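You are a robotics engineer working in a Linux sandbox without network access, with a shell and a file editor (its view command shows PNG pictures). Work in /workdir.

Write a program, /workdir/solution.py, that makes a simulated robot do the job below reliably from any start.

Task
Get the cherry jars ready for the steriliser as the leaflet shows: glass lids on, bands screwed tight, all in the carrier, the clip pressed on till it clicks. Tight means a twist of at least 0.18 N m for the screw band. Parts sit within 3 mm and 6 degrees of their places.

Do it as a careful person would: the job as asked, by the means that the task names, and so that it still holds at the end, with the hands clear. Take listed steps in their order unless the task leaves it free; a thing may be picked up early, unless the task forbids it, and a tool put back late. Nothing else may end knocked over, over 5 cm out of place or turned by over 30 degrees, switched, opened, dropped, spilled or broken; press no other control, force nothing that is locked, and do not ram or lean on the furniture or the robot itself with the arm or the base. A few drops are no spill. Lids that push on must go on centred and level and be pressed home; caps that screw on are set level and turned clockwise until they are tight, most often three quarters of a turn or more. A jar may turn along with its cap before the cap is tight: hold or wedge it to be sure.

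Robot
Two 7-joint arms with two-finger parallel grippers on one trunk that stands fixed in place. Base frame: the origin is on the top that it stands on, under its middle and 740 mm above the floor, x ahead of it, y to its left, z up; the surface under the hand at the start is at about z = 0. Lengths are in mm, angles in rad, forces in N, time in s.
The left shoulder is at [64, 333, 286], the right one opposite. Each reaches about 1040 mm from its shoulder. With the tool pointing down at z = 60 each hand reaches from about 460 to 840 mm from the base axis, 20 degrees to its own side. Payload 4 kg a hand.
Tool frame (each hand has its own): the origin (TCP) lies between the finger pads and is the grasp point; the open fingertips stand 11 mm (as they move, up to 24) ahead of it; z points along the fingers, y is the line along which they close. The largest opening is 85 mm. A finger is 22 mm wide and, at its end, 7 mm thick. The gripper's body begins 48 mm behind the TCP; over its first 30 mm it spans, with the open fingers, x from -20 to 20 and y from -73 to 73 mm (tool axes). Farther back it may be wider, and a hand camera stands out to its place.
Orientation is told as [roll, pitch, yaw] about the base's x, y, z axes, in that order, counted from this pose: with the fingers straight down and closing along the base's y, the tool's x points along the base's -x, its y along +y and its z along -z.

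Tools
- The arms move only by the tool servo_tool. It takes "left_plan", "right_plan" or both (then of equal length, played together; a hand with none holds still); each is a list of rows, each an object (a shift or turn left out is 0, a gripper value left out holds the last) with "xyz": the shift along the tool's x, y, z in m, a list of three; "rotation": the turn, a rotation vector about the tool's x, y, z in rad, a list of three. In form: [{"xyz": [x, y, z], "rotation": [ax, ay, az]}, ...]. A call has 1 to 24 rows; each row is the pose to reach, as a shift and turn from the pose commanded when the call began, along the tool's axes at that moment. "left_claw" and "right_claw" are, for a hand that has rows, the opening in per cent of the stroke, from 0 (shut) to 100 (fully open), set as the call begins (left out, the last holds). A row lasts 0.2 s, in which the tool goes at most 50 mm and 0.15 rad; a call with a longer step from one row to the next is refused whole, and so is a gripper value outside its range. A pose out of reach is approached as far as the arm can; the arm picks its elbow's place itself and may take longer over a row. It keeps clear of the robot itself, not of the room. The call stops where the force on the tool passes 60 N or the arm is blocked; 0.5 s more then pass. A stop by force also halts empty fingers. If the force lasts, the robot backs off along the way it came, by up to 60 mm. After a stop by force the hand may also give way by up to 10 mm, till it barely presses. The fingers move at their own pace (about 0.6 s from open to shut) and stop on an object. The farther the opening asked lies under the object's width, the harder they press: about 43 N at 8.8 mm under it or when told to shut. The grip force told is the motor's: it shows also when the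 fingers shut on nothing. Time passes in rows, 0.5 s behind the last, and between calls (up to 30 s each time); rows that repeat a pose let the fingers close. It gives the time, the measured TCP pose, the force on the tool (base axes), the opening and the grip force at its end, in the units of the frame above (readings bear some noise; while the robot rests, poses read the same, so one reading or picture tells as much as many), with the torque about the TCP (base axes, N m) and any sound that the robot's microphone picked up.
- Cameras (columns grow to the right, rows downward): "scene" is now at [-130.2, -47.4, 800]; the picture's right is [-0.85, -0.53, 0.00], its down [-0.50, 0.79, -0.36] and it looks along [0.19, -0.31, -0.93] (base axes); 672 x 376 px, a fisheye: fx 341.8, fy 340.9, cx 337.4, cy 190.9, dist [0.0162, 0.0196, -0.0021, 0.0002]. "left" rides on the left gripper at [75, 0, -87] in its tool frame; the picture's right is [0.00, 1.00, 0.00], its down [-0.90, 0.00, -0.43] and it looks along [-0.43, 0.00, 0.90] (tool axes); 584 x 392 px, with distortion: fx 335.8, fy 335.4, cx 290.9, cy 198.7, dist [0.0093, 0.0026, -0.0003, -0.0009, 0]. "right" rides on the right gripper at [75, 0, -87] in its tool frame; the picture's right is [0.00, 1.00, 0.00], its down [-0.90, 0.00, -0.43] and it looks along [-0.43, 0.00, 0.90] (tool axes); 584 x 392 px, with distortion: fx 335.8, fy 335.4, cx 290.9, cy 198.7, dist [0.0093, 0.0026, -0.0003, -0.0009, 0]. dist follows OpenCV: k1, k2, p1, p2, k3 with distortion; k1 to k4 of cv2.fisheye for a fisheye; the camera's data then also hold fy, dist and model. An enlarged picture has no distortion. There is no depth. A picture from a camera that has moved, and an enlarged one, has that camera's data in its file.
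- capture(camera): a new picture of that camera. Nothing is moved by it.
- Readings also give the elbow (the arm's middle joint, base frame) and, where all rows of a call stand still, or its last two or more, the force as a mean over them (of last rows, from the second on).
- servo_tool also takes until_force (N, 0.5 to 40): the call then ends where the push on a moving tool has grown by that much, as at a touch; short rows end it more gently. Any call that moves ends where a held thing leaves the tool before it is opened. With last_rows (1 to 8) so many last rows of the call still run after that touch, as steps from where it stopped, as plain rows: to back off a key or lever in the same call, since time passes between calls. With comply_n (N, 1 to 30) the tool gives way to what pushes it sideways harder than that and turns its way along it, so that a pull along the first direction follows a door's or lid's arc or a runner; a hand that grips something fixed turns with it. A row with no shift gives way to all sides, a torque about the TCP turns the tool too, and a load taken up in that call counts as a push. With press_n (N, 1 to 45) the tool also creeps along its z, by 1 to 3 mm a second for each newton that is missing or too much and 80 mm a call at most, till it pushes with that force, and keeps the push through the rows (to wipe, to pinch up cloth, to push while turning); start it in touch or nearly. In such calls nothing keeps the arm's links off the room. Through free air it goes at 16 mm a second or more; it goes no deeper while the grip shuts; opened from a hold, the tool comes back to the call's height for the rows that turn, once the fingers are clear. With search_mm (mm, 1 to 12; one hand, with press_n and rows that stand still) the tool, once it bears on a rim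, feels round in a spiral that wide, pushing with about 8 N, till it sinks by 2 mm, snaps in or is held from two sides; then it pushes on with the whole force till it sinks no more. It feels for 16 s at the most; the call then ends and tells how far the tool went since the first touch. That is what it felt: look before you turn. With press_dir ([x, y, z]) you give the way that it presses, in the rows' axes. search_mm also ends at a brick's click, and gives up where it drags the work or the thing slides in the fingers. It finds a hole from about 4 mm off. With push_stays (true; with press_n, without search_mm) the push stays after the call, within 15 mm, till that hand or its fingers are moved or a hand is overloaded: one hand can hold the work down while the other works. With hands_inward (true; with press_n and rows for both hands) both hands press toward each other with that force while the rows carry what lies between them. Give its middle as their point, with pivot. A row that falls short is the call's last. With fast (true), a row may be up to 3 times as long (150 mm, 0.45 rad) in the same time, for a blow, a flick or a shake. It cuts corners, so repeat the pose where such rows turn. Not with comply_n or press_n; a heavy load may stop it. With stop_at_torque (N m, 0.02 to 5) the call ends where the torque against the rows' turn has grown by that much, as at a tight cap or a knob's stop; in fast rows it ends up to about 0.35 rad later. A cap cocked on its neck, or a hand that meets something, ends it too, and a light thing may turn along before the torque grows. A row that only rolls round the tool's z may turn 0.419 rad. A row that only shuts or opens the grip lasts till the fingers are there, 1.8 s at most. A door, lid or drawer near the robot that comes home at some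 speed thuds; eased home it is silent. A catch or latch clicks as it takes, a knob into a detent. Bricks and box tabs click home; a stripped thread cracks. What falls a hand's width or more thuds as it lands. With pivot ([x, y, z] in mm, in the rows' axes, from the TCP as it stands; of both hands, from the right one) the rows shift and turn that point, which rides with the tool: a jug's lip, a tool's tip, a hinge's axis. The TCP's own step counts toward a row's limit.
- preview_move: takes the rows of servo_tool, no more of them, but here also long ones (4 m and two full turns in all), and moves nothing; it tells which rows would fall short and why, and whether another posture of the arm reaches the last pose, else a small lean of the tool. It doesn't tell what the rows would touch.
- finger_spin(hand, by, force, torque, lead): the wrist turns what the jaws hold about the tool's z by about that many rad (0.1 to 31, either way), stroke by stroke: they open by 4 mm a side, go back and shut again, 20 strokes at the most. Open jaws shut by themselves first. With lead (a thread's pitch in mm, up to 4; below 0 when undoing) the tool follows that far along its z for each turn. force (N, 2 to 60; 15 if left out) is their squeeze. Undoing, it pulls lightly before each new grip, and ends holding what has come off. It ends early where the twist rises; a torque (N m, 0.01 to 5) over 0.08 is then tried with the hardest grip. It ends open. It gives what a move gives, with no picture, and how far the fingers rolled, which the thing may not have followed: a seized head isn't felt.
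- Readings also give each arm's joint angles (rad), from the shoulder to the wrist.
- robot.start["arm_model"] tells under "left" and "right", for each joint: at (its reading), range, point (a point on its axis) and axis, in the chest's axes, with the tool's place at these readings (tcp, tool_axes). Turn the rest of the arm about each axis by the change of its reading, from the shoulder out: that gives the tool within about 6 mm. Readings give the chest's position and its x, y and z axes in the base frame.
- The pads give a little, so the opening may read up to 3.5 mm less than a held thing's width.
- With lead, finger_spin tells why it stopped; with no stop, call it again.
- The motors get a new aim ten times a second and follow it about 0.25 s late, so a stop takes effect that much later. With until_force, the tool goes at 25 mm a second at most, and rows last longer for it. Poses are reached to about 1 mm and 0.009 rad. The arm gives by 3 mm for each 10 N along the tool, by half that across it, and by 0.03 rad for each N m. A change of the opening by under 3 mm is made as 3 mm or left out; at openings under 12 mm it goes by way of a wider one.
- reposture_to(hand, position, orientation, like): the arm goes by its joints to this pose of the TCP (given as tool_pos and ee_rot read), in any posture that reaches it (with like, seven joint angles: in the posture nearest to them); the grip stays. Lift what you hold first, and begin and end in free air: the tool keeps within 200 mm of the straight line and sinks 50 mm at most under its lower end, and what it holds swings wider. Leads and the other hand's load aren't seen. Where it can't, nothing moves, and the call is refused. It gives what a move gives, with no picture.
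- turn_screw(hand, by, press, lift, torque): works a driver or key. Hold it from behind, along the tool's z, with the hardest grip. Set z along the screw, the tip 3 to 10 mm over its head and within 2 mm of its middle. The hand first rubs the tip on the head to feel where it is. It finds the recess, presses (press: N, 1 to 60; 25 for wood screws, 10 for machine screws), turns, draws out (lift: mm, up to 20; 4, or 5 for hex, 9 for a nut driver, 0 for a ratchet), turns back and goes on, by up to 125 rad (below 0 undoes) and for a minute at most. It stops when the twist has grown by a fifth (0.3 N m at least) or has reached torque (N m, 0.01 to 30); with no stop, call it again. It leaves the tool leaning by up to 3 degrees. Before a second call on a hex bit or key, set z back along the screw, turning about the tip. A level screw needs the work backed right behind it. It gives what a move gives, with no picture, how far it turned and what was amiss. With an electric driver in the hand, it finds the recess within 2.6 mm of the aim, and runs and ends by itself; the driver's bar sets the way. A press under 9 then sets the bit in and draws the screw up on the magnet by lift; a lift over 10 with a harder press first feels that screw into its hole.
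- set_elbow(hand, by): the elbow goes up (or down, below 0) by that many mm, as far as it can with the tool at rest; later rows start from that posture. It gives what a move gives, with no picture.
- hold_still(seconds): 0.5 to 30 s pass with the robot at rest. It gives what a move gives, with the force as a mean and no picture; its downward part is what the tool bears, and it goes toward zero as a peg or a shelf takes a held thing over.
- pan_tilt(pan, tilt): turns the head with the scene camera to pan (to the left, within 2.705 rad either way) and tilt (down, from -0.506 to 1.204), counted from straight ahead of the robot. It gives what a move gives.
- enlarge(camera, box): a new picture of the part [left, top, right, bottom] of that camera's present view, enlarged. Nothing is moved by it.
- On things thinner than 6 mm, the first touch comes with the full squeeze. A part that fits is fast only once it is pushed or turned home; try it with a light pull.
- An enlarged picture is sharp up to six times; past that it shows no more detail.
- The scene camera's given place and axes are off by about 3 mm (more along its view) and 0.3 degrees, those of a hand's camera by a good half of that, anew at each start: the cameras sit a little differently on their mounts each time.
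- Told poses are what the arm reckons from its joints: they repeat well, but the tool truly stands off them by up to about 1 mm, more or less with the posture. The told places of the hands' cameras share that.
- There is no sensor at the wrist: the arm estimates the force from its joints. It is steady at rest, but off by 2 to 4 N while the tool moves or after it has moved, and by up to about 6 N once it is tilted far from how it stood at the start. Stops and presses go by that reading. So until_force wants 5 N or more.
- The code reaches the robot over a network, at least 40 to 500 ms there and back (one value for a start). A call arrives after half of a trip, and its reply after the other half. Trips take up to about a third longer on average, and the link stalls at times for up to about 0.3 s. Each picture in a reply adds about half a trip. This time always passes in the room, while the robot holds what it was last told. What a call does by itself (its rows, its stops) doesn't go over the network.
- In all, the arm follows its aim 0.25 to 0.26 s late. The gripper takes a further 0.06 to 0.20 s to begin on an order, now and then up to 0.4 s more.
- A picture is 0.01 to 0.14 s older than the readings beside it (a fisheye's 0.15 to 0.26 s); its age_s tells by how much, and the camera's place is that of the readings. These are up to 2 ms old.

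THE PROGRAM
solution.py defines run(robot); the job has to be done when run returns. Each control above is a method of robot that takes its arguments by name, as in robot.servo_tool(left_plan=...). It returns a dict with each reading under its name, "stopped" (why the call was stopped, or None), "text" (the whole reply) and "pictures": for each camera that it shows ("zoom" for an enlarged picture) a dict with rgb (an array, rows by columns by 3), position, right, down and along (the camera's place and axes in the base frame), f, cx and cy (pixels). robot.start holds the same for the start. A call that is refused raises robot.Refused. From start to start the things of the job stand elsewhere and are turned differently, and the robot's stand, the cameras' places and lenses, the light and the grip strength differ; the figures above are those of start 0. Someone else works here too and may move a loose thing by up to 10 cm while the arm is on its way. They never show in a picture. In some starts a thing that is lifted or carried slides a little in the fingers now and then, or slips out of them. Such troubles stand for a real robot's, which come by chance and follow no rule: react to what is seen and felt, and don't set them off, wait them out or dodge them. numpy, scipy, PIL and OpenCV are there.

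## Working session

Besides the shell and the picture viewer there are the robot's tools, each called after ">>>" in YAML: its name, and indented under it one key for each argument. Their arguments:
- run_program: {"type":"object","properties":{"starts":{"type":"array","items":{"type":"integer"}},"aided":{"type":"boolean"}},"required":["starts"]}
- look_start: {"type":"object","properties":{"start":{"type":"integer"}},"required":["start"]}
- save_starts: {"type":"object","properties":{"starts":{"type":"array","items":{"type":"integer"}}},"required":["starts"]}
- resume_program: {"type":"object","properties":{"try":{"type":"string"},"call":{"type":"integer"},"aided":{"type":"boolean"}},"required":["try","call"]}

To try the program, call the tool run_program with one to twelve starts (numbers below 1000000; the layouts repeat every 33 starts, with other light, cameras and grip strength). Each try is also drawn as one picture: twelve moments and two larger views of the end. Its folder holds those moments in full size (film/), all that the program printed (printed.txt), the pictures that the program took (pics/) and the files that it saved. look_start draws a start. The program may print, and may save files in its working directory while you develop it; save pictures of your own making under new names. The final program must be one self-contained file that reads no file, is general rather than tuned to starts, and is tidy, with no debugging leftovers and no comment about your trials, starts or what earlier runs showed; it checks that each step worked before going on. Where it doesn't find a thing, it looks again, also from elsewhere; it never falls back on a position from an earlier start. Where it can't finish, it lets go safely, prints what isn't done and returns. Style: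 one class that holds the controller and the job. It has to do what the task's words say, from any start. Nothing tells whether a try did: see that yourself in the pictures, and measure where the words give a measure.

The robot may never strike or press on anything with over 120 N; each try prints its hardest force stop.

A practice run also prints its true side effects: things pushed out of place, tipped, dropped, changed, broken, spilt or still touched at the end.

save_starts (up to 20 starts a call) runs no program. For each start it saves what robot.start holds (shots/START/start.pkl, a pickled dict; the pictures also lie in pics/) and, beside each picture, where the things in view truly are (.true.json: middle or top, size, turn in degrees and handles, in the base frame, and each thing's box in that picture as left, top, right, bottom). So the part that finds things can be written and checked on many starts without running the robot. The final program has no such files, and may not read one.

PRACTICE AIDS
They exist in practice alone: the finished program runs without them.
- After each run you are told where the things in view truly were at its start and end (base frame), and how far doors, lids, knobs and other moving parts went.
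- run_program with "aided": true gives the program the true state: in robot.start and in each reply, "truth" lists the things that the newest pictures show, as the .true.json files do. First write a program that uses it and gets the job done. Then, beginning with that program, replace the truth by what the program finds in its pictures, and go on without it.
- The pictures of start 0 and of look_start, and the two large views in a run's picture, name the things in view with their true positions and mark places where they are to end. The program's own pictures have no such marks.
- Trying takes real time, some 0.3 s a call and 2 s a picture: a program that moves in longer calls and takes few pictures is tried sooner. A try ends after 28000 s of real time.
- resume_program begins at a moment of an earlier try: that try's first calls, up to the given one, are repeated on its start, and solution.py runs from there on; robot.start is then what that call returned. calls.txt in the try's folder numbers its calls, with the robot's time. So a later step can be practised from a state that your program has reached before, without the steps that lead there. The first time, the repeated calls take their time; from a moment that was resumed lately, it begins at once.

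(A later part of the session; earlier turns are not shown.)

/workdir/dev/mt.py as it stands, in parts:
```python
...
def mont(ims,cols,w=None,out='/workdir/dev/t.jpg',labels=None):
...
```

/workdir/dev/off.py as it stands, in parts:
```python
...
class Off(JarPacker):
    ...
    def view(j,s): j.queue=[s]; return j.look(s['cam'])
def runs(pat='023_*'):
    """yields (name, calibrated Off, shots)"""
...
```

```bash
cd /workdir && cat src/d_move.py src/e_see.py
```

```text
    # ------------------------------------------------------------------ motion

    def call(self, control, **arguments):
        """Uses one of the robot's controls and keeps its readings."""
        reply = getattr(self.robot, control)(**arguments)
        self.state.update(reply)
        return reply

    def tool(self, hand):
        """The measured TCP and tool axes."""
        axes = Rotation.from_euler("xyz", self.state[hand + "_ee_rot"]).as_matrix() @ DOWN
        return np.array(self.state[hand + "_tool_pos"], float), axes

    def joints(self, hand):
        return np.array(self.state[hand + "_joint angles"], float)

    def pose(self, hand, like=None):
        """The pose last commanded, with its yaw counted like that of another pose."""
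        tcp, axes = self.aims[hand]
        yaw = np.arctan2(-axes[0, 1], axes[1, 1])
        if like is not None:
            yaw = like[3] + self.wrap(yaw - like[3])
        return np.r_[tcp, yaw, np.arctan2(axes[2, 0], -axes[2, 2])]

    def rows(self, hand, poses):
        """Poses as the rows that the robot takes."""
        tcp, axes = self.aims[hand]
        turns = Rotation.from_matrix(axes.T @ self.frame(poses)).as_rotvec()
        return [{"xyz": shift.tolist(), "rotation": turn.tolist()}
                for shift, turn in zip((poses[:, :3] - tcp) @ axes / 1000, turns)]

    def follow(self, hand, path, **options):
        """Plays a path and keeps track of the pose commanded. Gives the reason if it ended early."""
        for first in range(0, len(path), 24):
            poses = path[first:first + 24]
            reply = self.call("servo_tool", **{hand + "_plan": self.rows(hand, poses)}, **options)
            ended = reply["stopped"] or ("out of reach" if "out of reach" in reply["text"] else None)
            tcp, axes = self.tool(hand)
            if ended:
                self.aims[hand] = tcp, axes
                return ended
            aim = poses[-1, :3].copy()
            if "press_n" in options:
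                aim[2] = tcp[2] - GIVE * options["press_n"]
            elif np.linalg.norm(tcp - aim) > 2.5 and np.linalg.norm(self.state[hand + "_force"]) < 6:
                aim = tcp
            self.aims[hand] = aim, self.frame(poses[-1])
        return None

    def move(self, hand, pose, step=35.0, **options):
        """Goes straight to a pose. Gives the reason if it ended early, else None."""
        return self.follow(hand, self.line(self.pose(hand, pose), pose, step), **options)

    def roll(self, hand, angle, step=0.4, **options):
        """Turns an upright hand about its own axis; an angle above 0 is clockwise from above."""
        pose = self.pose(hand)
        path = self.line(pose, pose - TURN * angle, turn=step if abs(pose[4]) < 1e-6 else min(step, 0.12))
        return self.follow(hand, path, **options)

    def grip(self, hand, opening):
        """Sets the opening and gives the width that the fingers came to."""
        self.call("servo_tool", **{hand + "_plan": [{}], hand + "_claw": min(100.0, opening / 0.85)})
        return self.state[hand + "_width"]

    def rise(self, hand, height):
        """Goes straight up to this height, if the hand is lower."""
        pose = self.pose(hand)
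        if pose[2] < height - 1:
            return self.move(hand, pose + UP * (height - pose[2]), 45.0)
        return None

    def reachable(self, hand, path):
        """Asks the robot whether it can follow this path from where the hand is."""
        poses = path[np.unique(np.linspace(0, len(path) - 1, 24).round().astype(int))]
        return "fall short" not in self.call("preview_move", **{hand + "_plan": self.rows(hand, poses)})["text"]

    def travel(self, hand, goal):
        """Takes an empty hand through free air to a posture. Tells whether it got there."""
        other = self.balls(OTHER[hand], self.joints(OTHER[hand])[None], 85)
        if np.abs(self.joints(hand) - goal).max() < 0.02:
            return True
        for height in (FREE_Z - 25, 300, 380):
            self.rise(hand, height)
            route = self.plan_route(hand, self.joints(hand), goal, other)
            if route is not None and all(self.swing(hand, via) for via in route):
                return True
        return False

    def swing(self, hand, goal):
        """Goes straight through joint space, in pieces that the robot accepts."""
        start = self.joints(hand)
        share = np.linspace(0, 1, 9)[:, None]
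        for pieces in range(1, 7):
            stops = np.linspace(start, goal, pieces + 1)
            ways = [self.chain(hand, a + share * (b - a))[2] for a, b in itertools.pairwise(stops)]
            if all(np.linalg.norm(way - way[0] - share * (way[-1] - way[0]), axis=1).max() < 150
                   and way[:, 2].min() > min(way[0, 2], way[-1, 2]) - 30 for way in ways):
                break
        for q, tcp, axes in zip(stops[1:], *self.chain(hand, stops[1:])[2:]):
            try:
                reply = self.call("reposture_to", hand=hand, position=tcp.tolist(), like=q.tolist(),
                                  orientation=Rotation.from_matrix(axes @ DOWN).as_euler("xyz").tolist())
            except self.robot.Refused:
                return False
            self.aims[hand] = self.tool(hand) if reply["stopped"] else (tcp, axes)
            if reply["stopped"]:
                return False
        return True

    def park(self, hand):
        if np.abs(self.joints(hand) - self.parked[hand]).max() > 0.15 and not self.travel(hand, self.parked[hand]):
            raise RuntimeError(f"the {hand} arm finds no way out")

    def send(self, hand, q):
        """Parks the other arm and takes this one to a posture."""
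        self.park(OTHER[hand])
        self.busy = hand
        return self.travel(hand, q)

    def picture_(self, camera):
        return self.call("capture", camera=camera)["pictures"][camera]


    # ------------------------------------------------------------------ pictures

    def look(self, camera):
        """Takes a picture and works out its edges and its colours relative to the table's."""
        view = SimpleNamespace(**self.call("capture", camera=camera)["pictures"][camera])
        view.axes = np.array([view.right, view.down, view.along], float).T
        view.eye = np.array(view.position, float)
        if camera in SIDE:
            view.eye -= self.tool(camera)[1] @ self.mounts[camera]
        arms = [self.balls(hand, self.joints(hand)[None], self.state[hand + "_width"]) for hand in SIDE]
        bases = [(*arm.shoulder[:2], height, 56) for arm in self.arms.values() for height in range(20, 320, 40)]
        mast = [np.c_[np.linspace(start, end, 12), np.full(12, radius - 8)] for start, end, radius in MAST_RODS[:2]]
        view.blocks = np.vstack([bases, *mast] + [np.c_[centres[0], radii] for centres, radii in arms])
        shades = cv2.GaussianBlur(np.log(view.rgb.astype(np.float32) + 10), (0, 0), 0.8)
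        view.slopes = [cv2.Sobel(shades, -1, *order, scale=1 / 8) for order in ((1, 0), (0, 1))]
        tints = cv2.GaussianBlur(shades, (0, 0), 0.7) @ TINTS
        bright = tints[tints[..., 2] > np.median(tints[..., 2])]
        table = np.median(bright[bright[:, 0] < np.quantile(bright[:, 0], 0.05) + 0.05], 0)
        small = tints[::3, ::3] - table
        local = np.zeros_like(small)
        for _ in range(12):
            warm, green, _ = np.moveaxis(small - local, -1, 0)
            same = np.float32((warm < 0.06) & (abs(green) < 0.05) & (small[..., 2] > small[..., 0] - 0.3))[..., None]
            sums = cv2.GaussianBlur(np.dstack([same * small, same]), (0, 0), 4)
            local = sums[..., :3] / (sums[..., 3:] + 0.002)
        warm, green, light = np.moveaxis(tints - table - cv2.resize(local, tints.shape[1::-1]), -1, 0)
        tone = tints[..., 0] - table[0]

        def ramp(value, none, full):
            return np.clip((value - none) / (full - none), 0, 1)

        bare = ramp(warm, 0.15, 0.08) * ramp(light, -1.5, -1.1)
        red = ramp(-green - 0.2 * warm, 0.0, 0.12) * ramp(tone, 0.25, 0.4)
        glare = np.maximum(ramp(light, -0.1, 0.1) * (1 - bare), ramp(shades.min(-1), 5.45, 5.53))
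        view.shows = {
            "table": bare, "red": red, "fruit": np.maximum(red, glare), "dark": ramp(light, -0.15, -0.6),
            "brass": np.maximum(ramp(tone, 0.25, 0.45) * ramp(green, -0.06, 0.0), glare),
            "pale": ramp(tone, 0.14, 0.26) * ramp(tone, 0.8, 0.6) * ramp(light, -0.7, -0.4) * (1 - bare),
            "grey": ramp(warm, 0.05, 0.12) * ramp(tone, 0.6, 0.45),
        }
        return view

    @staticmethod
    def project(view, points):
        """The pixels that show these points."""
        x, y, z = np.moveaxis((points - view.eye) @ view.axes, -1, 0)
        k = view.dist
        if view.model == "fisheye":
            aside = np.hypot(x, y) + 1e-9
            angle = np.arctan2(aside, z)
            scale = angle * np.polyval([*k[3::-1], 1], angle ** 2) / aside
            x, y = x * scale, y * scale
        else:
            x, y = x / np.maximum(z, 1e-3), y / np.maximum(z, 1e-3)
            square = np.minimum(x * x + y * y, 2)
            scale = 1 + square * (k[0] + square * k[1]) + 2 * (k[2] * y + k[3] * x) * (square < 2)
            x, y = x * scale + k[3] * square, y * scale + k[2] * square
        return np.stack([view.f * x + view.cx, view.fy * y + view.cy], -1)

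    @staticmethod
    def sample(image, pixels):
        """The image's values at these pixels; 0 outside it."""
        flat = pixels.reshape(-1, 2).astype(np.float32)
        block = np.pad(flat, ((0, 1000 - len(flat) % 1000), (0, 0))).reshape(-1, 1000, 2)
        values = cv2.remap(image, block, None, cv2.INTER_LINEAR)
        return values.reshape(-1, *image.shape[2:])[:len(flat)].reshape(pixels.shape[:-1] + image.shape[2:])

    def visible(self, view, points):
        """Which points are in the picture with no part of the robot, or of its load, in front."""
        pixels = self.project(view, points)
        seen = ((pixels > 2) & (pixels < np.array(view.rgb.shape[1::-1]) - 3)).all(-1)
        rays = points - view.eye
        lengths = np.linalg.norm(rays, axis=-1)
        for *centre, radius in view.blocks:
            offset = centre - view.eye
            if offset @ offset > (radius + 12) ** 2:
                along = rays @ offset / lengths
                seen &= (offset @ offset - along ** 2 > radius ** 2) | (along > lengths) | (along < 0)
        return seen

    def contrast(self, view, points, tangents):
        """How clearly, from 0 to 1, the picture has an edge through each point along its tangent."""
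        pixels = self.project(view, points)
        way = self.project(view, points + tangents / 2) - pixels
        way /= np.linalg.norm(way, axis=-1, keepdims=True) + 1e-9
        across, down = (self.sample(slope, pixels) for slope in view.slopes)
        strength = np.linalg.norm(across * way[..., 1:] - down * way[..., :1], axis=-1)
        return strength / (strength + 0.1)

    def fit(self, view, edges, origin, axes, spans, step):
        """Shifts and turns a model till its edges lie on the picture's.

        edges are points with tangents in the model's frame, which starts at origin with these axes.
        spans say how far it may shift along them and turn about them; step is the first grid's, in mm.
        Gives the origin, the axes and the mean contrast.
        """
        size = np.linalg.norm(edges[:, :3], axis=1).max()
        spans = np.array(spans, float)
        steps = np.array([1, 1, 1, 1 / size, 1 / size, 1 / size]) * step
        counts = np.ceil(spans / steps)
        for _ in range(4):
            grid = steps * np.array(list(itertools.product(*(np.arange(-n, n + 1) for n in counts))))
            origins = origin + grid[:, :3] @ axes.T
            frames = axes @ Rotation.from_rotvec(grid[:, 3:]).as_matrix()
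            scores = np.concatenate([
                self.contrast(view, origins[i:i + 1000, None] + edges[:, :3] @ frames[i:i + 1000].transpose(0, 2, 1),
                              edges[:, 3:] @ frames[i:i + 1000].transpose(0, 2, 1)).mean(1)
                for i in range(0, len(grid), 1000)])
            origin, axes = origins[scores.argmax()], frames[scores.argmax()]
            steps, counts = steps / 2, 2 * (spans > 0)
        return origin, axes, scores.max()

    def calibrate(self, hand):
        """Finds how the hand's camera sits on its mount from where it shows the open finger pads."""
        view = self.look(hand)
        edges = [np.c_[np.linspace(a, b, 8), np.tile(np.subtract(b, a) / 20, (8, 1))] * [1, side, 1, 1, side, 1]
                 for a, b in PAD_EDGES for side in (1, -1)]
        tcp, axes = self.tool(hand)
        origin = self.fit(view, np.vstack(edges), tcp, axes, (5, 5, 6, 0, 0, 0), 0.6)[0]
        self.mounts[hand] = self.mounts[hand] + (origin - tcp) @ axes

    def rims(self, view, name, foot, axes=np.eye(3)):
        """The edges of a thing with its foot at this place that the camera can see, in the thing's frame."""
        toward = ((view.eye - foot) @ axes)[:2]
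        facing = CIRCLE[:, :2] @ toward / (np.linalg.norm(toward) + 1e-9)
        edges = np.vstack([np.c_[CIRCLE * radius + [0, 0, height], np.cross(UP[:3], CIRCLE)][side * facing > -0.1]
                           for radius, height, side in RIMS[name]])
        return edges[self.visible(view, foot + edges[:, :3] @ axes.T)]

    def likeness(self, view, name, feet, radius, height):
        """How far, from 0 to 1, the colours are those of such a thing standing alone at each of these places."""
        toward = (view.eye - feet) * [1, 1, 0]
        scores = 1.0 * (np.linalg.norm(toward, axis=1) < 1.35 * view.eye[2])
        toward /= np.linalg.norm(toward, axis=1, keepdims=True) + 1e-9
        for colour, size, level, ahead in SIGNS[name]:
            alive = scores > 0.15
            points = (feet + ahead * toward)[alive, None] + CIRCLE[::4] * size + [0, 0, level]
            scores[alive] *= self.sample(view.shows[colour], self.project(view, points)).mean(1)
        alive = scores > 0.15
        outline = feet[alive, None] + CIRCLE[::2] * (radius + 9)
        outline[..., 2] += height * (toward[alive] @ CIRCLE[::2].T < 0)
        seen = self.visible(view, outline)
        bare, red = ((self.sample(view.shows[colour], self.project(view, outline)) * seen).sum(1)
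                     / np.maximum(seen.sum(1), 17) for colour in ("table", "red"))
        scores[alive] *= bare ** 2 * (1 - red) ** 2
        scores[alive] *= self.visible(view, feet[alive] + [0, 0, height])
        return scores * alive

    def place(self, view, name, foot, span):
        """Where, within this span of a place, the foot of an upright thing is, and how clear its edges are."""
        edges = self.rims(view, name, foot)
        if len(edges) < 24:
            return foot, 0.0
        step = 1.2 * np.linalg.norm(foot - view.eye) / view.f
        return self.fit(view, edges, foot, np.eye(3), (span, span, 0, 0, 0, 0), step)[::2]
```

```bash
cd /workdir && cat src/e_survey.py src/f_job.py
```

```text
    # ------------------------------------------------------------------ the survey

    def survey(self):
        """Parks both arms and finds everything on the table, looking again from elsewhere for what is missing."""
        for hand in SIDE:
            self.park(hand)
            self.grip(hand, 85)
            if not self.mounts[hand].any():
                self.calibrate(hand)
        views = [self.look(hand) for hand in SIDE] + self.look_round()
        self.read_table(views)
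        for swing, hand in itertools.product(VANTAGES, ("right", "left")):
            if not self.missing():
                break
            if self.send(hand, self.posture(hand, self.park_pose(hand, swing)[None])[0]):
                views += [self.look(hand)] + self.look_round()
                self.read_table(views)
        if self.carrier is None:
            raise RuntimeError("the carrier is nowhere to be seen")

    def look_round(self):
        views = []
        for pan, tilt in ((-1.4, 1.2), (0.0, 1.0), (1.4, 1.2)):
            self.call("pan_tilt", pan=pan, tilt=tilt)
            views.append(self.look("scene"))
        return views

    def wanted(self, name):
        """How many parts of this kind have yet to go to the carrier."""
        if name == "clip":
            return int(not self.clip_on)
        return sum(name not in ring.holds for ring in self.rings)

    def missing(self):
        return self.carrier is None or len(self.loose) < sum(map(self.wanted, KINDS))

    def read_table(self, views):
        """Works out from these views what stands where."""
        seen = [self.visible(view, CELLS) for view in views]
        tables, greys = (np.array([self.sample(view.shows[colour], self.project(view, CELLS)) * mask
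                                   for view, mask in zip(views, seen)]) for colour in ("table", "grey"))
        bare, from_head = tables.max(0), [view.model == "fisheye" for view in views]
        patches = cv2.morphologyEx((bare > 0.6).astype(np.uint8), cv2.MORPH_OPEN, np.ones((2, 2)))
        _, labels, stats, _ = cv2.connectedComponentsWithStats(patches)
        top = CELLS[labels == 1 + stats[1:, cv2.CC_STAT_AREA].argmax()]
        self.table = cv2.minAreaRect(top[:, :2].astype(np.float32))
        known, self.carrier = self.carrier, None
        self.loose, self.leaflets, self.clutter = [], [], []
        self.find_leaflets(bare, tables[from_head].max(0), greys[from_head].max(0))
        self.find_carrier(views, known)
        self.find_parts(views)
        self.find_clutter(views, (bare < 0.3) & self.on_table(CELLS, 15), seen)

    def on_table(self, points, inset):
        """Which points lie at least this far inside the table's edges."""
        middle, size, degrees = self.table
        axes = Rotation.from_euler("z", degrees, degrees=True).as_matrix()[:2, :2]
        return (np.abs((points[..., :2] - middle) @ axes) < np.array(size) / 2 - inset).all(-1)

    def shaded(self, view, points, within):
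        """Which points lie in or behind something that is known to stand on the table."""
        rays = view.eye - points
        way = points[:, None] + (rays / rays[:, 2:])[:, None] * np.arange(0, 280, 14)[:, None]
        return (self.distance(way) < within).any(1)

    def find_leaflets(self, bare, table, paper):
        """From the head, leaflets show as long straight lines with bare table in front and paper behind."""
        deep, wide = np.meshgrid(np.arange(0, 900, CELL), np.arange(-1100, 1101, CELL), indexing="ij")
        lines = []
        for facing in np.arange(-1.5, 1.5, 0.025):
            c, s = np.cos(facing), np.sin(facing)
            places = np.stack([deep * c - wide * s, deep * s + wide * c], -1)
            gaps, front, face = (self.sample(chart, (places - CELLS[0, 0, :2]) / CELL) for chart in (bare, table, paper))
            scores = self.on_table(places, 90) * np.prod([
                cv2.blur(np.roll(chart, -rows, 0), (31, 1))
                for chart, rows in ((front, -1), (face * (1 - front), 1), (face * (1 - front), 12))], 0)
            for row, column in np.argwhere((scores > 0.15) & (scores == cv2.dilate(scores, np.ones((21, 41))))):
                ends = np.flatnonzero(np.r_[1, gaps[row:row + 4, 1:-1].mean(0), 1] > 0.7)
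                first = ends[ends < column].max(initial=max(column - 32, 0))
                last = ends[ends > column].min(initial=min(column + 32, len(wide.T) - 1))
                if last - first > 37:
                    lines.append((scores[row, column], *places[row, [first, last]].mean(0), facing, (last - first) * CELL / 2))
        for _, *leaflet in sorted(lines, reverse=True):
            if all(np.hypot(leaflet[0] - x, leaflet[1] - y) > 500 for x, y, _, _ in self.leaflets):
                self.leaflets.append(leaflet)

    def sightings(self, views, name, radius, height):
        """Places that look like such a thing, each with its rating and the view that shows it."""
        cells = CELLS[self.on_table(CELLS, 0)]
        feet = np.vstack([cells + [dx, dy, 0] for dx in (0, CELL / 2) for dy in (0, CELL / 2)])
        found = []
        for view in views:
            scores = self.likeness(view, name, feet, radius, height)
            scores[scores > 0] *= ~self.shaded(view, feet[scores > 0] + [0, 0, height], -8)
            for _ in range(6):
                foot = feet[scores.argmax()]
                if scores.max() <= 0:
                    break
                scores[np.linalg.norm(feet - foot, axis=1) < radius] = 0
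                foot, contrast = self.place(view, name, foot, 7)
                found.append((contrast * self.likeness(view, name, foot[None], radius, height)[0], foot, view))
        return found

    def find_carrier(self, views, known):
        """Finds the carrier, and how it is turned unless it still stands where it was known to be."""
        rating, foot, view = max(self.sightings(views, "carrier", 87, 11), key=lambda found: found[0], default=(0,) * 3)
        if known is not None and (rating < 0.08 or np.linalg.norm(foot[:2] - known[:2]) < 14):
            self.carrier = known
        elif rating >= 0.08:
            edges = [self.rims(view, "carrier", foot)]
            for ring, spot in zip(self.rings, RING_SPOTS):
                name, seat = ("ring", 0) if not ring.holds else (ring.holds[-1], KINDS[ring.holds[-1]].seat)
                edges.append(self.rims(view, name, foot + [0, 0, seat]) + np.r_[spot[:2], seat, 0, 0, 0])
            foot, axes, _ = self.fit(view, np.vstack(edges), foot, np.eye(3), (2, 2, 0, 0, 0, np.pi), 2.0)
            self.set_carrier(foot, axes)

    def set_carrier(self, foot, axes):
        self.carrier = np.r_[foot[:2], np.arctan2(axes[1, 0], axes[0, 0])]
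        for ring, spot in zip(self.rings, RING_SPOTS):
            ring.at = (foot + axes @ spot)[:2]

    def find_parts(self, views):
        """Keeps the best sightings, as many of each kind as the job still needs."""
        found = [(rating, name, foot, view) for name, kind in KINDS.items() if self.wanted(name)
                 for rating, foot, view in self.sightings(views, name, kind.radius, kind.height)]
        self.found = found
        for rating, name, foot, view in sorted(found, key=lambda sighting: -sighting[0]):
            free = not self.shaded(view, foot + [[0, 0, KINDS[name].nip]], -8)[0] and all(
                np.linalg.norm(foot - part.at) > KINDS[name].radius + KINDS[part.kind].radius - 12 for part in self.loose)
            if rating > 0.25 and free and sum(part.kind == name for part in self.loose) < self.wanted(name):
                self.loose.append(SimpleNamespace(kind=name, at=foot, rating=rating))

    def find_clutter(self, views, covered, seen):
        """Whatever else covers the table becomes cylinders, as high as no view sees the table through them."""
        points = CELLS[covered]
        covered[covered] = np.any([mask[covered] & ~self.shaded(view, points, 6) for view, mask in zip(views, seen)], 0)
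        depths = cv2.distanceTransform(cv2.morphologyEx(covered.astype(np.uint8), cv2.MORPH_OPEN, np.ones((2, 2))),
                                       cv2.DIST_L2, 5)
        points, depths = CELLS[depths > 0], depths[depths > 0]
        levels = np.arange(10.0, 231, 10)
        above = points[:, None] + levels[:, None] * UP[:3]
        clear = np.any([self.sample(view.shows["table"], self.project(view, above)) * self.visible(view, above) > 0.6
                        for view in views], 0)
        tops = np.where(clear.any(1), levels[clear.argmax(1)], levels[-1])
        while depths.any():
            centre, radius = points[depths.argmax()], (depths.max() + 1.2) * CELL
            inside = np.linalg.norm(points - centre, axis=1) < radius - 4
            self.clutter.append((*centre[:2], radius, tops[inside].max() + 10))
            depths[inside] = 0
    # ------------------------------------------------------------------ the job

    def run(self):
        try:
            self.survey()
            for level, name in enumerate(("jar", "lid", "band")):
                for _ in self.rings:
                    self.fetch(name, level)
            for ring in self.rings:
                self.screw(ring)
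            self.fetch("clip", 3)
            self.press_clip()
        except RuntimeError as trouble:
            print(f"Not finished: {trouble}.")
        for hand in SIDE:
            self.rise(hand, 250)

    def goals(self, name, level):
        if name == "clip":
            return [self.post_goal()]
        return [self.ring_goal(name, ring) for ring in self.rings if len(ring.holds) == level]

    def fetch(self, name, level):
        """Brings one loose part of this kind to its place."""
        for _ in range(8):
            parts = [part for part in self.loose if part.kind == name]
            if not parts:
                self.survey()
                continue
            part = min(parts, key=lambda part: np.linalg.norm(part.at[:2] - self.carrier[:2]))
            plans = itertools.chain(
                self.plan_carries(part, self.goals(name, level), (0, 0.17, -0.17, 0.33, -0.33)),
                self.plan_carries(part, self.table_goals(part), (0, 0.3, -0.3, 0.55, -0.55)))
            for plan in plans:
                whole = np.vstack([self.line(plan.entry, plan.take), plan.path, plan.put])
                if self.send(plan.hand, plan.q) and self.reachable(plan.hand, whole):
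                    break
            else:
                raise RuntimeError(f"a {name} is out of reach")
            if self.take(plan, part) and self.put(plan, part) and plan.goal.foot[2] > 0:
                self.loose = [other for other in self.loose if other is not part]
                if plan.goal.ring is not None:
                    plan.goal.ring.holds.append(name)
                return
        raise RuntimeError(f"a {name} could not be brought to its place")

    def take(self, plan, part):
        """Looks at the part once more and grips it."""
        hand, kind = plan.hand, KINDS[part.kind]
        self.move(hand, plan.take + UP * HOVER, 45.0, **{hand + "_claw": (kind.width + 20) / 0.85})
        seen = self.find_loose(self.picture(hand), part)
        if seen is None:
            self.survey()
            return False
        moved, part.at = np.linalg.norm(seen - part.at), seen
        if moved > 12:
            return False
        grip = self.grip_pose(part.kind, part.at, *plan.take[3:])
        self.move(hand, grip + UP * (HOVER - 10))
        if not self.move(hand, grip, 10.0, until_force=10) and abs(self.grip(hand, 0) - kind.width + 1) < 4:
            return True
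        self.grip(hand, kind.width + 20)
        self.rise(hand, grip[2] + HOVER)
        return False

    def put(self, plan, part):
        """Carries the gripped part to its goal and sets it down there."""
        hand, kind, goal = plan.hand, KINDS[part.kind], plan.goal
        self.rise(hand, plan.take[2] + 15)
        if self.follow(hand, plan.path[plan.path[:, 2] > plan.take[2] + 15]):
            self.grip(hand, kind.width + 20)
            self.survey()
            return False
        picture = self.picture(hand)
        held = self.find_held(picture, hand, part.kind)
        target = self.find_goal(picture, goal, part.kind)
        pose = self.pose(hand)
        pose[:3] = self.tool(hand)[0] + target - held
        self.move(hand, np.r_[pose[:2], self.pose(hand)[2] - 10, pose[3:]])
        clear = 36 if part.kind == "jar" else 32 if part.kind == "clip" else 20
        self.move(hand, pose + UP * clear, 20.0)
        self.move(hand, pose - UP * 4, 5.0, until_force=8)
        high = self.tool(hand)[0][2] - pose[2]
        self.grip(hand, kind.width + 12)
        self.rise(hand, pose[2] + HOVER)
        part.at = target
        return self.check_put(self.picture(hand), goal, part.kind, high)

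    def screw(self, ring):
        self.run_down(ring)
        self.tighten(ring)

    def run_down(self, ring):
        """Turns a band down its thread, stroke by stroke."""
        for top in sorted(self.plan_strokes(ring), key=lambda top: (-top.half, top.hand != self.busy)):
            if self.send(top.hand, top.q):
                break
        else:
            raise RuntimeError("a band is out of reach")
        hand = top.hand
        seen = self.find_top(self.picture(hand), ring)
        grip = top.grip + np.r_[seen[:2] - ring.at, 0, 0, 0]
        self.move(hand, grip + UP * 40, **{hand + "_claw": 64 / 0.85})
        self.move(hand, grip + UP * 5, 10.0, until_force=10)
        self.roll(hand, -top.half)
        strokes = int(np.ceil(11 / (2 * top.half)))
        for stroke in range(strokes):
            self.grip(hand, 0)
            self.roll(hand, 2 * top.half, 0.3, press_n=10)
            self.grip(hand, 64)
            self.move(hand, np.r_[grip[:3], self.pose(hand)[3], 0] + UP * 5 * (1 - (stroke + 1) / strokes))
            self.roll(hand, -2 * top.half if stroke < strokes - 1 else -top.half)
        self.rise(hand, FREE_Z)

    def tighten(self, ring):
        """Twists a band tight while the other hand holds the jar."""
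        for plan in self.plan_twists(ring):
            top, hold = plan.top, plan.hold
            hand, helper = top.hand, OTHER[top.hand]
            approach = np.vstack([self.line(hold.entry, hold.back), self.line(hold.back, hold.grip)])
            if self.send(hand, top.q) and self.travel(helper, hold.q) and self.reachable(helper, approach):
                break
        else:
            raise RuntimeError("the second hand finds no way to a jar")
        seen = self.find_top(self.picture(hand), ring)
        offset = np.r_[seen[:2] - ring.at, 0, 0, 0]
        grip = top.grip + offset
        self.move(hand, grip + UP * 35, **{hand + "_claw": 64 / 0.85})
        self.move(hand, grip, 10.0, until_force=10)
        self.grip(hand, 0)
        self.follow(hand, plan.lift + offset)
        self.move(helper, hold.back + offset, **{helper + "_claw": 70 / 0.85})
        self.picture(helper)
        self.move(helper, hold.grip + offset, 10.0, until_force=10)
        self.grip(helper, 0)
        self.picture(helper)
        station = plan.lift[-1] + offset
        for stroke in range(12):
            if self.roll(hand, TIGHT_STROKE * (2 if stroke else 1), 0.05, stop_at_torque=0.4):
                ring.tight = True
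                break
            self.grip(hand, 64)
            self.roll(hand, -2 * TIGHT_STROKE)
            self.grip(hand, 0)
        self.picture(helper)
        self.grip(helper, 70)
        self.move(helper, hold.back + offset, 20.0)
        self.move(helper, hold.entry + offset)
        if plan.shift[2]:
            self.follow(hand, np.vstack([station, plan.lift[::-1] + offset])[:-1])
            self.move(hand, grip - UP * 4, 5.0, until_force=8)
        self.grip(hand, 64)
        self.move(hand, top.entry)
        self.picture(hand)
        self.park(helper)

    def press_clip(self):
        hand = self.busy
        pose = np.r_[self.carrier[:2], 175, self.pose(hand)[3], 0]
        self.move(hand, pose, **{hand + "_claw": 0})
        self.move(hand, pose - UP * 40, 5.0, until_force=8)
        for force in (15, 25, 35, 45):
            self.follow(hand, np.tile(self.pose(hand), (5, 1)), press_n=force)
        self.rise(hand, 220)
        self.grip(hand, 85)
        self.picture(hand)


def run(robot):
    JarPacker(robot).run()
```

```bash
cd /workdir && cat dev/off.py dev/evalsurvey.py dev/evalfit.py dev/data.py dev/log.py dev/watch.py dev/build.sh dev/mock.py dev/mockall.sh dev/mt.py; ls runs | tail -40
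```

```text
"""offline JarPacker fed with recorded shots"""
import sys; sys.path.insert(0,'/workdir/dev')
from data import *; from mt import mont
exec(''.join(open(f).read() for f in sorted(glob.glob('/workdir/src/*.py'))))
ST=pickle.load(open('/workdir/shots/16/start.pkl','rb'))
class Off(JarPacker):
    def __init__(j): super().__init__(SimpleNamespace(start=ST,Refused=KeyError)); j.queue=[]
    def call(j,c,**a):
        if c!='capture': return {'stopped':None,'text':''}
        s=j.queue.pop(0); j.state.update({k:v for k,v in s['s'].items() if k.startswith(('left_','right_'))})
        for h in SIDE: j.aims[h]=j.tool(h)
        return {'pictures':{a['camera']:s['pic']}}
    def view(j,s): j.queue=[s]; return j.look(s['cam'])
def runs(pat='023_*'):
    """yields (name, calibrated Off, shots)"""
    for d in sorted(glob.glob('/workdir/runs/'+pat)):
        S=list(shots(os.path.basename(d))); j=Off()
        if not S: continue
        for h in SIDE:
            j.queue=[next(s for s in S if s['cam']==h and s['s'][h+'_width']>84)]; j.calibrate(h)
        yield os.path.basename(d),j,S
import sys,time; sys.path.insert(0,'/workdir/dev')
from off import *
np.set_printoptions(suppress=True,linewidth=200)
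ims=[];lab=[]
for name,j,S in runs(sys.argv[1]):
    st=int(name.split('start')[1]); T={'truth':things(st%33)}
    S=[s for s in S if 'survey' in s['who'] and 'calib' not in s['who']][:5]; V=[j.view(s) for s in S]; t0=time.time(); j.read_table(V)
    out=[]
    for p in j.loose:
        F=feet(T,p.kind); e=min(np.hypot(*(f[:2]-p.at[:2])) for f in F) if F else 999
        out.append(f'{p.kind[0]}{p.rating:.2f}/{e:.0f}')
    fp=max([(round(r,2),n,f[:2].round().tolist()) for r,n,f,_ in j.found if all(p.kind!=n or np.linalg.norm(p.at-f)>20 for p in j.loose)],default=None)
    c=feet(T,'carrier')[0]; ce=np.hypot(*(c[:2]-j.carrier[:2])); ae=np.degrees(j.wrap(3*(j.carrier[2]-np.radians(c[3]+90)))/3)
    L=[t for t in T['truth'] if t['name']=='jar leaflet'][0]; f=np.radians(L['yaw']+90); d=np.array([np.cos(f),np.sin(f)]); m=np.array(L['centre'][:2])-96.5*d
    le=[(int((l[:2]-m)@d),int((l[:2]-m)@[-d[1],d[0]]),int(np.degrees(j.wrap(l[2]-f))),int(l[3])) for l in map(np.array,j.leaflets)]
    print(st,len(j.loose),'min',min(out,key=lambda o:o[1:5]),'maxerr',max(out,key=lambda o:int(o.split('/')[1])),'next',fp,f'car {ce:.0f} {ae:.0f}',le,'cl',len(j.clutter),f'{time.time()-t0:.0f}s',flush=True)
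    x,y=np.meshgrid(np.arange(900,-450,-4.),np.arange(1100,-900,-4.),indexing='ij'); P=np.stack([x,y,0*x],-1); top=np.zeros(x.shape+(3,),np.uint8)
    for v in(V[2],V[4],V[3]):
        c=j.sample(v.rgb,j.project(v,P)); ok=c.sum(-1)>0; top[ok]=c[ok]
    px=lambda p:(int((1100-p[1])/4),int((900-p[0])/4))
    for c in j.clutter: cv2.circle(top,px(c),int(c[2]/4),(255,int(255-c[3]),0),1)
    for p in j.loose: cv2.circle(top,px(p.at),int(KINDS[p.kind].radius/4+2),(0,200,0),1)
    for l in j.leaflets: w=np.array([-np.sin(l[2]),np.cos(l[2])])*l[3]; cv2.line(top,px(l[:2]+w),px(l[:2]-w),(255,0,255),2)
    cv2.polylines(top,[np.array([px(p) for p in cv2.boxPoints(j.table)])],True,(0,0,255)); ims.append(top); lab.append(st)
mont(ims,3,labels=lab)
import sys; sys.path.insert(0,'/workdir/dev')
from off import *
import collections
np.set_printoptions(suppress=True,linewidth=200)
E=collections.defaultdict(list)
def upaxes(R):
    y=R[:,1]*[1,1,0]; y/=np.linalg.norm(y); return np.c_[np.cross(y,[0,0,1.]),y,[0,0,1.]]
for name,j,S in runs():
    for s in S:
        if 'survey' in s['who'] or not('take' in s['who'] or 'put' in s['who']): continue
        v=j.view(s); tcp,R=j.tool(s['cam']); A=upaxes(R); w=s['s'][s['cam']+'_width']
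        for k,K in KINDS.items():
            for f in feet(s,k):
                g=tcp+R[:,2]*K.depth
                if f[2]<2 and 'take' in s['who'] and f[4]<2 and np.hypot(*(f[:2]-g[:2]))<8:
                    f[2]=0; o,_,sc=j.fit(v,j.rims(v,k,f[:3]),f[:3],np.eye(3),(6,6,0,0,0,0),.5)
                    E['loose',k].append(np.r_[((o-f[:3])@A)[:2],sc,j.likeness(v,k,o[None],K.radius,K.height)])
                    if E['loose',k][-1][-1]<.4: print(name,s['n'],k,E['loose',k][-1].round(2),f)
                if 'put' in s['who'] and abs(w-K.width)<3.5 and np.linalg.norm(f[:3]+[0,0,K.nip]-g)<14:
                    nom=g-[0,0,K.nip+3*abs(j.pose(s['cam'])[4])]
                    o,B,sc=j.fit(v,j.rims(v,k,nom,A)-[0,0,K.nip,0,0,0],nom+[0,0,K.nip],A,(3.5,1,11,0,.1*(k!='lid'),0),.7); o=o-B[:,2]*K.nip
                    tl=np.degrees(np.arcsin(B[:,2]@A[:,0]))
                    E['held',k].append(np.r_[(o-f[:3])@A,sc,tl,f[4],(f[:3]-nom)@A])
                    if k=='jar': print(name,s['n'],E['held',k][-1].round(1)) if abs(tl)>1.5 or f[4]>1.5 else 0
                    v.blocks=np.vstack([v.blocks,np.r_[o+[0,0,K.height/2 if k!='clip' else 3],K.radius+1],np.r_[o+[0,0,min(20,K.height/2)],min(K.radius,27)+1]])
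                    if k in('lid','band'):
                        u='jar' if k=='lid' else 'lid'
                        for t in feet(s,u):
                            if np.hypot(*(t[:2]-g[:2]))<8 and abs(t[2]-KINDS[u].seat)<3:
                                t[2]=KINDS[u].seat; q,_,sc=j.fit(v,j.rims(v,'mouth' if u=='jar' else u,t[:3]),t[:3],np.eye(3),(6,6,0,0,0,0),.5)
                                E['goal',k].append(np.r_[((q-t[:3])@A)[:2],sc,((q-t[:3]-o+f[:3])@A)[:2]])
                                if abs(E['goal',k][-1][3:]).max()>1.6: print(name,s['n'],k,E['goal',k][-1].round(1))
                    else:
                        for t in feet(s,'carrier'):
                            c=t[:3]*[1,1,0]; RR=[47.5*np.array([np.cos(b),np.sin(b),0]) for b in np.radians(t[3]+90+np.arange(3)*120)]
                            tg=min(RR,key=lambda q:np.hypot(*(c+q-g)[:2])) if k=='jar' else np.zeros(3)
                            if np.hypot(*(c+tg-g)[:2])>8: continue
                            for J in feet(s,'jar'):
                                if abs(J[2]-4)<2: v.blocks=np.vstack([v.blocks]+[np.r_[J[:2],z,29] for z in(28,50,72)])
                            ed=np.vstack([j.rims(v,'carrier',c)]+[j.rims(v,'ring',c+q)+np.r_[q,0,0,0] for q in RR if k=='jar'])
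                            q,B,sc=j.fit(v,ed,c,np.eye(3),(6,6,0,0,0,.12*(k=='jar')),.8); q=q+B@tg
                            E['goal',k].append(np.r_[((q-c-tg)@A)[:2],sc,((q-c-tg-o+f[:3])@A)[:2],len(ed)])
                            if abs(E['goal',k][-1][3:5]).max()>1.6: print(name,s['n'],k,E['goal',k][-1].round(1))
for k,v in sorted(E.items()):
    v=np.array(v); print(k,len(v),'mean',v.mean(0).round(2),'sd',v.std(0).round(2),'min',v.min(0).round(2)[2:4])
"""datasets: every item = dict(pic,truth,who,cam,run,s)"""
import sys,glob,pickle,json,os; sys.path.insert(0,'/workdir/dev')
import numpy as np,cv2
from sh import load,pic
from plotl import things
os.chdir('/workdir')
NM={'cherry jar':'jar','glass lid':'lid','screw band':'band','spring clip':'clip','jar carrier':'carrier'}
H={'jar':78,'lid':14,'band':21,'clip':28,'carrier':113}
def shots(pat='023_*',who=None):
    for d in sorted(glob.glob('/workdir/runs/'+pat)):
        if not os.path.exists(d+'/shots.pkl'): continue
        for s in load(os.path.basename(d)):
            if who and not any(w in s['who'] for w in who): continue
            s['pic']=pic(s); s['run']=os.path.basename(d); yield s
def starts():
    for k in range(33):
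        st=pickle.load(open(f'shots/{k}/start.pkl','rb'))
        for c in('scene','left','right'): yield dict(pic=st['pictures'][c],truth=things(k),who='start',cam=c,run=f's{k}',s=st,n=0)
def surveys():
    for d in sorted(glob.glob('/workdir/runs/021_*')):
        S=pickle.load(open(d+'/survey.pkl','rb'))
        for c,p in S['pics']: yield dict(pic=p,truth=S['truth'],who='survey',cam=c,run=os.path.basename(d),n=0)
def feet(s,name):
    T=s['truth']; T=T.values() if isinstance(T,dict) else T
    return [np.r_[t['centre'][:2],t['centre'][2]-H[name]/2,t['yaw'],t.get('tilt',0)] for t in T if NM.get(t['name'])==name]
def proj(p,P):
    d=(P-np.array(p['position']))@np.array([p['right'],p['down'],p['along']]).T
    x,y,z=d[...,0],d[...,1],d[...,2]; k=p.get('dist',[0]*5)
    if p.get('model')=='fisheye':
        r=np.hypot(x,y)+1e-9; t=np.arctan2(r,z); t2=t*t; s=t*(1+t2*(k[0]+t2*(k[1]+t2*(k[2]+t2*k[3]))))/r; x,y=x*s,y*s
    else:
        z=np.maximum(z,1); x,y=x/z,y/z; r2=np.minimum(x*x+y*y,4); s=1+r2*(k[0]+r2*k[1])
        x,y=x*s+2*k[2]*x*y+k[3]*(r2+2*x*x),y*s+k[2]*(r2+2*y*y)+2*k[3]*x*y
    return np.stack([p['f']*x+p['cx'],p.get('fy',p['f'])*y+p['cy']],-1)
def samp(im,uv,border=np.nan):
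    sh=uv.shape[:-1]; u=uv.reshape(-1,2).astype(np.float32); n=len(u); m=-n%1000
    u=np.pad(u,((0,m),(0,0))).reshape(-1,1000,2)
    o=cv2.remap(im.astype(np.float32),u,None,cv2.INTER_LINEAR,borderMode=cv2.BORDER_CONSTANT,borderValue=(border,)*4)
    return o.reshape(n+m,-1)[:n].reshape(*sh,-1)
def circ(c,r,z,n=48):
    a=np.arange(n)*2*np.pi/n; return np.c_[c[0]+r*np.cos(a),c[1]+r*np.sin(a),np.full(n,c[2]+z)]


# ---- development logging ----
import pickle, sys, time as _time
NM={'cherry jar':'jar','glass lid':'lid','screw band':'band','spring clip':'clip'}
class Logged(JarPacker):
    def __init__(self,robot):
        self.log=open('log.txt','w'); self.n=0; self.truth=[]; self.shots=[]
        if 'arm_model' not in robot.start: robot.start['arm_model']=pickle.load(open('/workdir/shots/16/start.pkl','rb'))['arm_model']
        super().__init__(robot)
    def say(self,*a): print(*a,file=self.log,flush=True)
    def call(self,control,**a):
        f=sys._getframe(1); names=[]
        while f and len(names)<4: names.append(f.f_code.co_name); f=f.f_back
        names='<'.join(n for n in names if n not in('<genexpr>','run','<module>','_run_code','follow','move'))
        self.n+=1
        try: r=super().call(control,**a)
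        except self.robot.Refused as e:
            self.say(self.n,names,control,'REFUSED',e); self.n-=0; raise
        if r.get('truth'): self.truth=r['truth']
        h=a.get('hand') or ('left' if 'left_plan' in a else 'right' if 'right_plan' in a else None)
        ex=[l[:260] for l in r['text'].split('\n') if l and not l.startswith(('left_','right_','time','chest','head','left joints','right joints'))]
        op={k:(round(v,1) if isinstance(v,float) else v) for k,v in a.items() if not k.endswith('_plan') and k not in('hand','position','like','orientation')}
        if control=='capture':
            p=dict(r['pictures'][a['camera']]); p['rgb']=cv2.imencode('.jpg',p['rgb'],[1,96])[1]
            pickle.dump(dict(n=self.n,who=names,cam=a['camera'],pic=p,truth=r.get('truth'),s={k:v for k,v in self.state.items() if k not in('pictures','arm_model','truth','text')}),open('shots.pkl','ab'))
            self.say(self.n,names,'PIC',a['camera'])
        elif h and control!='preview_move':
            s=self.state; self.say(self.n,f"{s['time']:.0f}s",names,h[0].upper(),len(a.get(h+'_plan',[])),op,s[h+'_tool_pos'],s[h+'_ee_rot'],'F',s[h+'_force'],'Tz',s[h+'_wrist_torque'][2],'w',s[h+'_width'],ex or '')
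        else: self.say(self.n,names,control,op,ex)
        return r
    def follow(self,hand,path,**o):
        e=super().follow(hand,path,**o)
        if not e and 'press_n' not in o: self.say('   err',np.round(self.tool(hand)[0]-path[-1,:3],1))
        return e
    def tr(self,*names):
        return [(t['name'].split()[-1],t['centre'],t['yaw'],t['tilt']) for t in self.truth if NM.get(t['name']) in names]
def run(robot):
    Dev(robot).run()
class Dev(Logged):
    def read_table(self,views):
        t=_time.process_time(); super().read_table(views)
        self.say('TABLE',len(views),f'{_time.process_time()-t:.0f}s','car',None if self.carrier is None else self.carrier.round(2),[(p.kind,p.at.round().tolist(),round(float(p.rating),2)) for p in self.loose],np.round(self.leaflets,2).tolist(),len(self.clutter))
#!/bin/bash
# build.sh aided|log|final
cd /workdir
case $1 in
 aided) cat src/a_head.py src/b_kin.py src/c_plan.py src/d_move.py src/f_job.py dev/log.py dev/aided.py > solution.py;;
 log) cat src/*.py dev/log.py dev/watch.py > solution.py;;
 final) cat src/*.py > solution.py;;
esac
python -c "import ast;ast.parse(open('/workdir/solution.py').read())"
"""kinematic mock: runs the whole job with truth perception; reports plans, routes, least margins"""
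import sys,time,pickle,json; sys.path.insert(0,'/workdir/dev')
exec(''.join(open(f'/workdir/src/{n}.py').read() for n in('a_head','b_kin','c_plan','d_move','f_job')))
from plotl import things
NM={'cherry jar':'jar','glass lid':'lid','screw band':'band','spring clip':'clip'}
class Mock(JarPacker):
    def __init__(j,s,seed=0):
        st=pickle.load(open(f'/workdir/shots/{s}/start.pkl','rb')); super().__init__(SimpleNamespace(start=st,Refused=KeyError)); j.out=[]; j.t=0; j.nrep=0; j.rng=np.random.default_rng(seed)
        for h in SIDE: j.aims[h]=tuple(v[0] for v in j.chain(h,j.joints(h)[None])[2:]); j.setq(h,j.joints(h))
        for t in things(s):
            c=np.array(t['centre']); a=np.radians(t['yaw'])
            if t['name'] in NM: j.loose.append(SimpleNamespace(kind=NM[t['name']],at=np.r_[c[:2],0]))
            if t['name']=='jar carrier':
                if seed: a=j.rng.uniform(0,7)
                j.carrier=np.r_[c[:2],a+np.pi/2]
                for k,r in enumerate(j.rings): b=a+np.pi/2+k*2*np.pi/3; r.at=c[:2]+47.5*np.array([np.cos(b),np.sin(b)])
            if t['name']=='jar leaflet':
                f=a+np.pi/2; d=np.array([np.cos(f),np.sin(f)]); j.leaflets.append((*(c[:2]-96.5*d),f)); j.leaflets.append((*(c[:2]-96.5*d+790*np.array([-d[1],d[0]])),f))
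        if s==5: j.loose.append(SimpleNamespace(kind='lid',at=np.array([182,-445,0.])))
        if s==27: j.loose.append(SimpleNamespace(kind='lid',at=np.array([270,-609,0.])))
        j.clutter=[]
        if seed:
            for p in j.loose:
                for _ in range(20):
                    n=p.at+np.r_[j.rng.uniform(-60,60,2),0]
                    if j.distance(n[None]+[0,0,5],[p])[0]>KINDS[p.kind].radius+12: p.at=n; break
        j.clutter=[UNSEEN]
    def setq(j,h,q):
        _,_,p,R=j.chain(h,q[None]); j.state.update({h+'_joint angles':q,h+'_tool_pos':p[0],h+'_ee_rot':Rotation.from_matrix(R[0]@DOWN).as_euler('xyz')})
    def call(j,c,**a):
        r={'stopped':None,'text':'','pictures':{k:None for k in('left','right','scene')}}
        if c=='reposture_to': j.t+=2+2*np.abs(j.joints(a['hand'])-a['like']).max(); j.nrep+=1; j.setq(a['hand'],np.array(a['like']))
        if c=='servo_tool':
            h='left' if 'left_plan' in a else 'right'; p,R=j.aims[h]; q=j.joints(h)[None]; last=(np.zeros(3),np.eye(3))
            for row in a[h+'_plan']:
                d=np.array(row.get('xyz',[0,0,0]))*1000; T=Rotation.from_rotvec(row.get('rotation',[0,0,0])).as_matrix(); w=Rotation.from_matrix(last[1].T@T).as_rotvec()
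                assert np.linalg.norm(d-last[0])<=50.01 and (np.linalg.norm(w)<=0.15 or (np.linalg.norm(d-last[0])<1e-3 and np.abs(w[:2]).max()<1e-4 and abs(w[2])<0.419)),('step',d-last[0],w); last=(d,T)
                A=R@T; q,e=j.pursue(h,q,np.r_[p+R@d,np.arctan2(-A[0,1],A[1,1]),np.arctan2(A[2,0],-A[2,2])][None],4); j.t+=0.2
                lim=j.arms[h].limits
                if e[0]>0.02 or (q<lim[:,0]).any() or (q>lim[:,1]).any(): j.out.append('LIMIT:'+sys._getframe(2).f_code.co_name+sys._getframe(3).f_code.co_name); break
            j.t+=0.8; j.setq(h,q[0])
            if h+'_claw' in a: j.state[h+'_width']=a[h+'_claw']*.85 or j.w
            if 'stop_at_torque' in a: r['stopped']='torque'
        return r
    def on_table(j,p): return np.ones(len(p),bool)
    def survey(j):
        for h in SIDE: j.park(h)
        j.clutter=[]
    def find_loose(j,pic,part): j.w=KINDS[part.kind].width; return part.at
    def find_held(j,pic,hand,name):
        k=KINDS[name]; p,R=j.tool(hand); return p+R[:,2]*k.depth-[0,0,k.nip+3*abs(j.pose(hand)[4])]
    def find_top(j,pic,ring): return np.r_[ring.at,77]
    def find_goal(j,pic,goal,name): return goal.foot
    def check_put(j,*a): return True
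    def take(j,p,part):
        j.out.append(('~' if p.goal.foot[2]==0 else '')+f'{part.kind[0]}{p.hand[0].upper()}'+(f'{p.take[4]:+.1f}' if p.take[4] else '')+(f'h{p.path[:,2].max():.0f}' if p.path[:,2].max()>215 else '')); return super().take(p,part)
    def plan_twists(j,ring):
        for p in super().plan_twists(ring):
            j.out.append(f'T{p.top.hand[0]}:{np.round(p.shift).astype(int).tolist() if p.shift[0] else p.shift[2]}/{p.hold.room:.0f}{"-" if p.hold.grip[4]<0 else ""}'); yield p
    def plan_route(j,*a):
        r=super().plan_route(*a)
        if r is None: j.out.append('noroute')
        elif len(r)>1 and sys._getframe(1).f_code.co_name=='travel': j.out.append('v'*(len(r)-1))
        return r
if __name__=='__main__':
    for s in map(int,sys.argv[1:]):
        t0=time.time(); j=Mock(s%33,s//33); j.run(); print(s,' '.join(j.out),f'| {j.t:.0f}s rep{j.nrep} cpu{time.time()-t0:.0f}',flush=True)
#!/bin/bash
cd /workdir; export OMP_NUM_THREADS=1; a=${1:-0}; b=${2:-32}
(python dev/mock.py $(seq $a 2 $b) > /tmp/a.txt 2>&1 &  python dev/mock.py $(seq $((a+1)) 2 $b) > /tmp/b.txt 2>&1; wait); cat /tmp/a.txt /tmp/b.txt
import cv2,numpy as np
def mont(ims,cols,w=None,out='/workdir/dev/t.jpg',labels=None):
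    o=[]
    for k,im in enumerate(ims):
        im=np.ascontiguousarray(im)
        if im.ndim==2: im=np.dstack([im]*3)
        im=np.clip(im,0,255).astype(np.uint8)
        if w: im=cv2.resize(im,(w,int(im.shape[0]*w/im.shape[1])),interpolation=cv2.INTER_AREA if w<im.shape[1] else cv2.INTER_CUBIC)
        if labels: im=im.copy(); cv2.putText(im,str(labels[k]),(3,14),0,0.45,(0,0,0),3); cv2.putText(im,str(labels[k]),(3,14),0,0.45,(255,255,0),1)
        o.append(im)
    H=max(i.shape[0] for i in o);W=max(i.shape[1] for i in o)
    o=[np.pad(i,((0,H-i.shape[0]),(0,W-i.shape[1]),(0,0))) for i in o]
    while len(o)%cols: o.append(o[0]*0)
    cv2.imwrite(out,np.vstack([np.hstack(o[i:i+cols]) for i in range(0,len(o),cols)])[...,::-1],[1,90])
017_start3
018_start3
019_start3
020_start3
021_start33
021_start34
021_start37
021_start38
021_start39
021_start40
021_start44
021_start46
021_start48
021_start52
021_start60
021_start61
022_start16
023_start16
023_start33
023_start34
023_start37
023_start38
023_start39
023_start40
023_start44
023_start46
023_start48
023_start60
023_start61
024_start100
024_start101
024_start102
024_start103
024_start104
024_start105
024_start106
024_start107
024_start108
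024_start109
024_start99
```

```bash
cd /workdir && OMP_NUM_THREADS=1 python dev/evalsurvey.py '023_start3[37]'
```

```text
33 10 min j0.41/11 maxerr b0.67/16 next (np.float64(0.3), 'jar', [226.0, 81.0]) car 10 0 [(2, 798, 1, 230), (11, -9, 0, 220), (-276, -795, -131, 320), (189, -558, -124, 190)] cl 53 8s
37 10 min c0.38/8 maxerr l0.44/13 next (np.float64(0.17), 'lid', [-170.0, 657.0]) car 7 -1 [(11, 811, 1, 225), (300, -29, -78, 305)] cl 48 6s
```

View /workdir/dev/t.jpg

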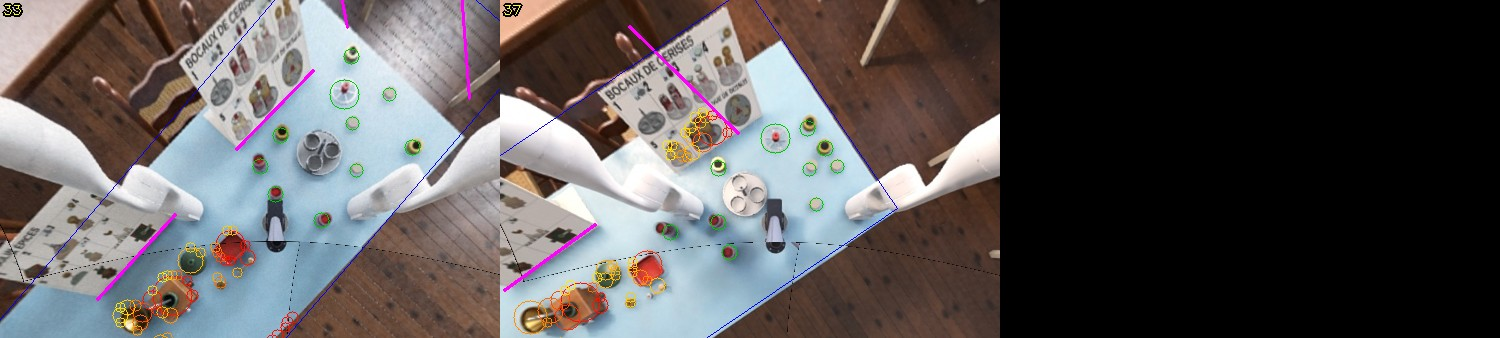

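```bash
cd /workdir && cat > /tmp/v.py <<'E'
import sys; sys.path.insert(0,'/workdir/dev')
from off import *
ims=[]
for name,j,S in runs(sys.argv[1]):
    S=[s for s in S if 'survey' in s['who'] and 'calib' not in s['who']][:5]; V=[j.view(s) for s in S]
    for v in V[:4]: ims+= [v.rgb]
    for v in V[:4]: ims+= [np.dstack([v.shows['grey']*255,v.shows['table']*255,v.shows['red']*255])]
mont(ims,4,w=450)
E
python /tmp/v.py '023_start3[37]'
```

```text
(no output)
```

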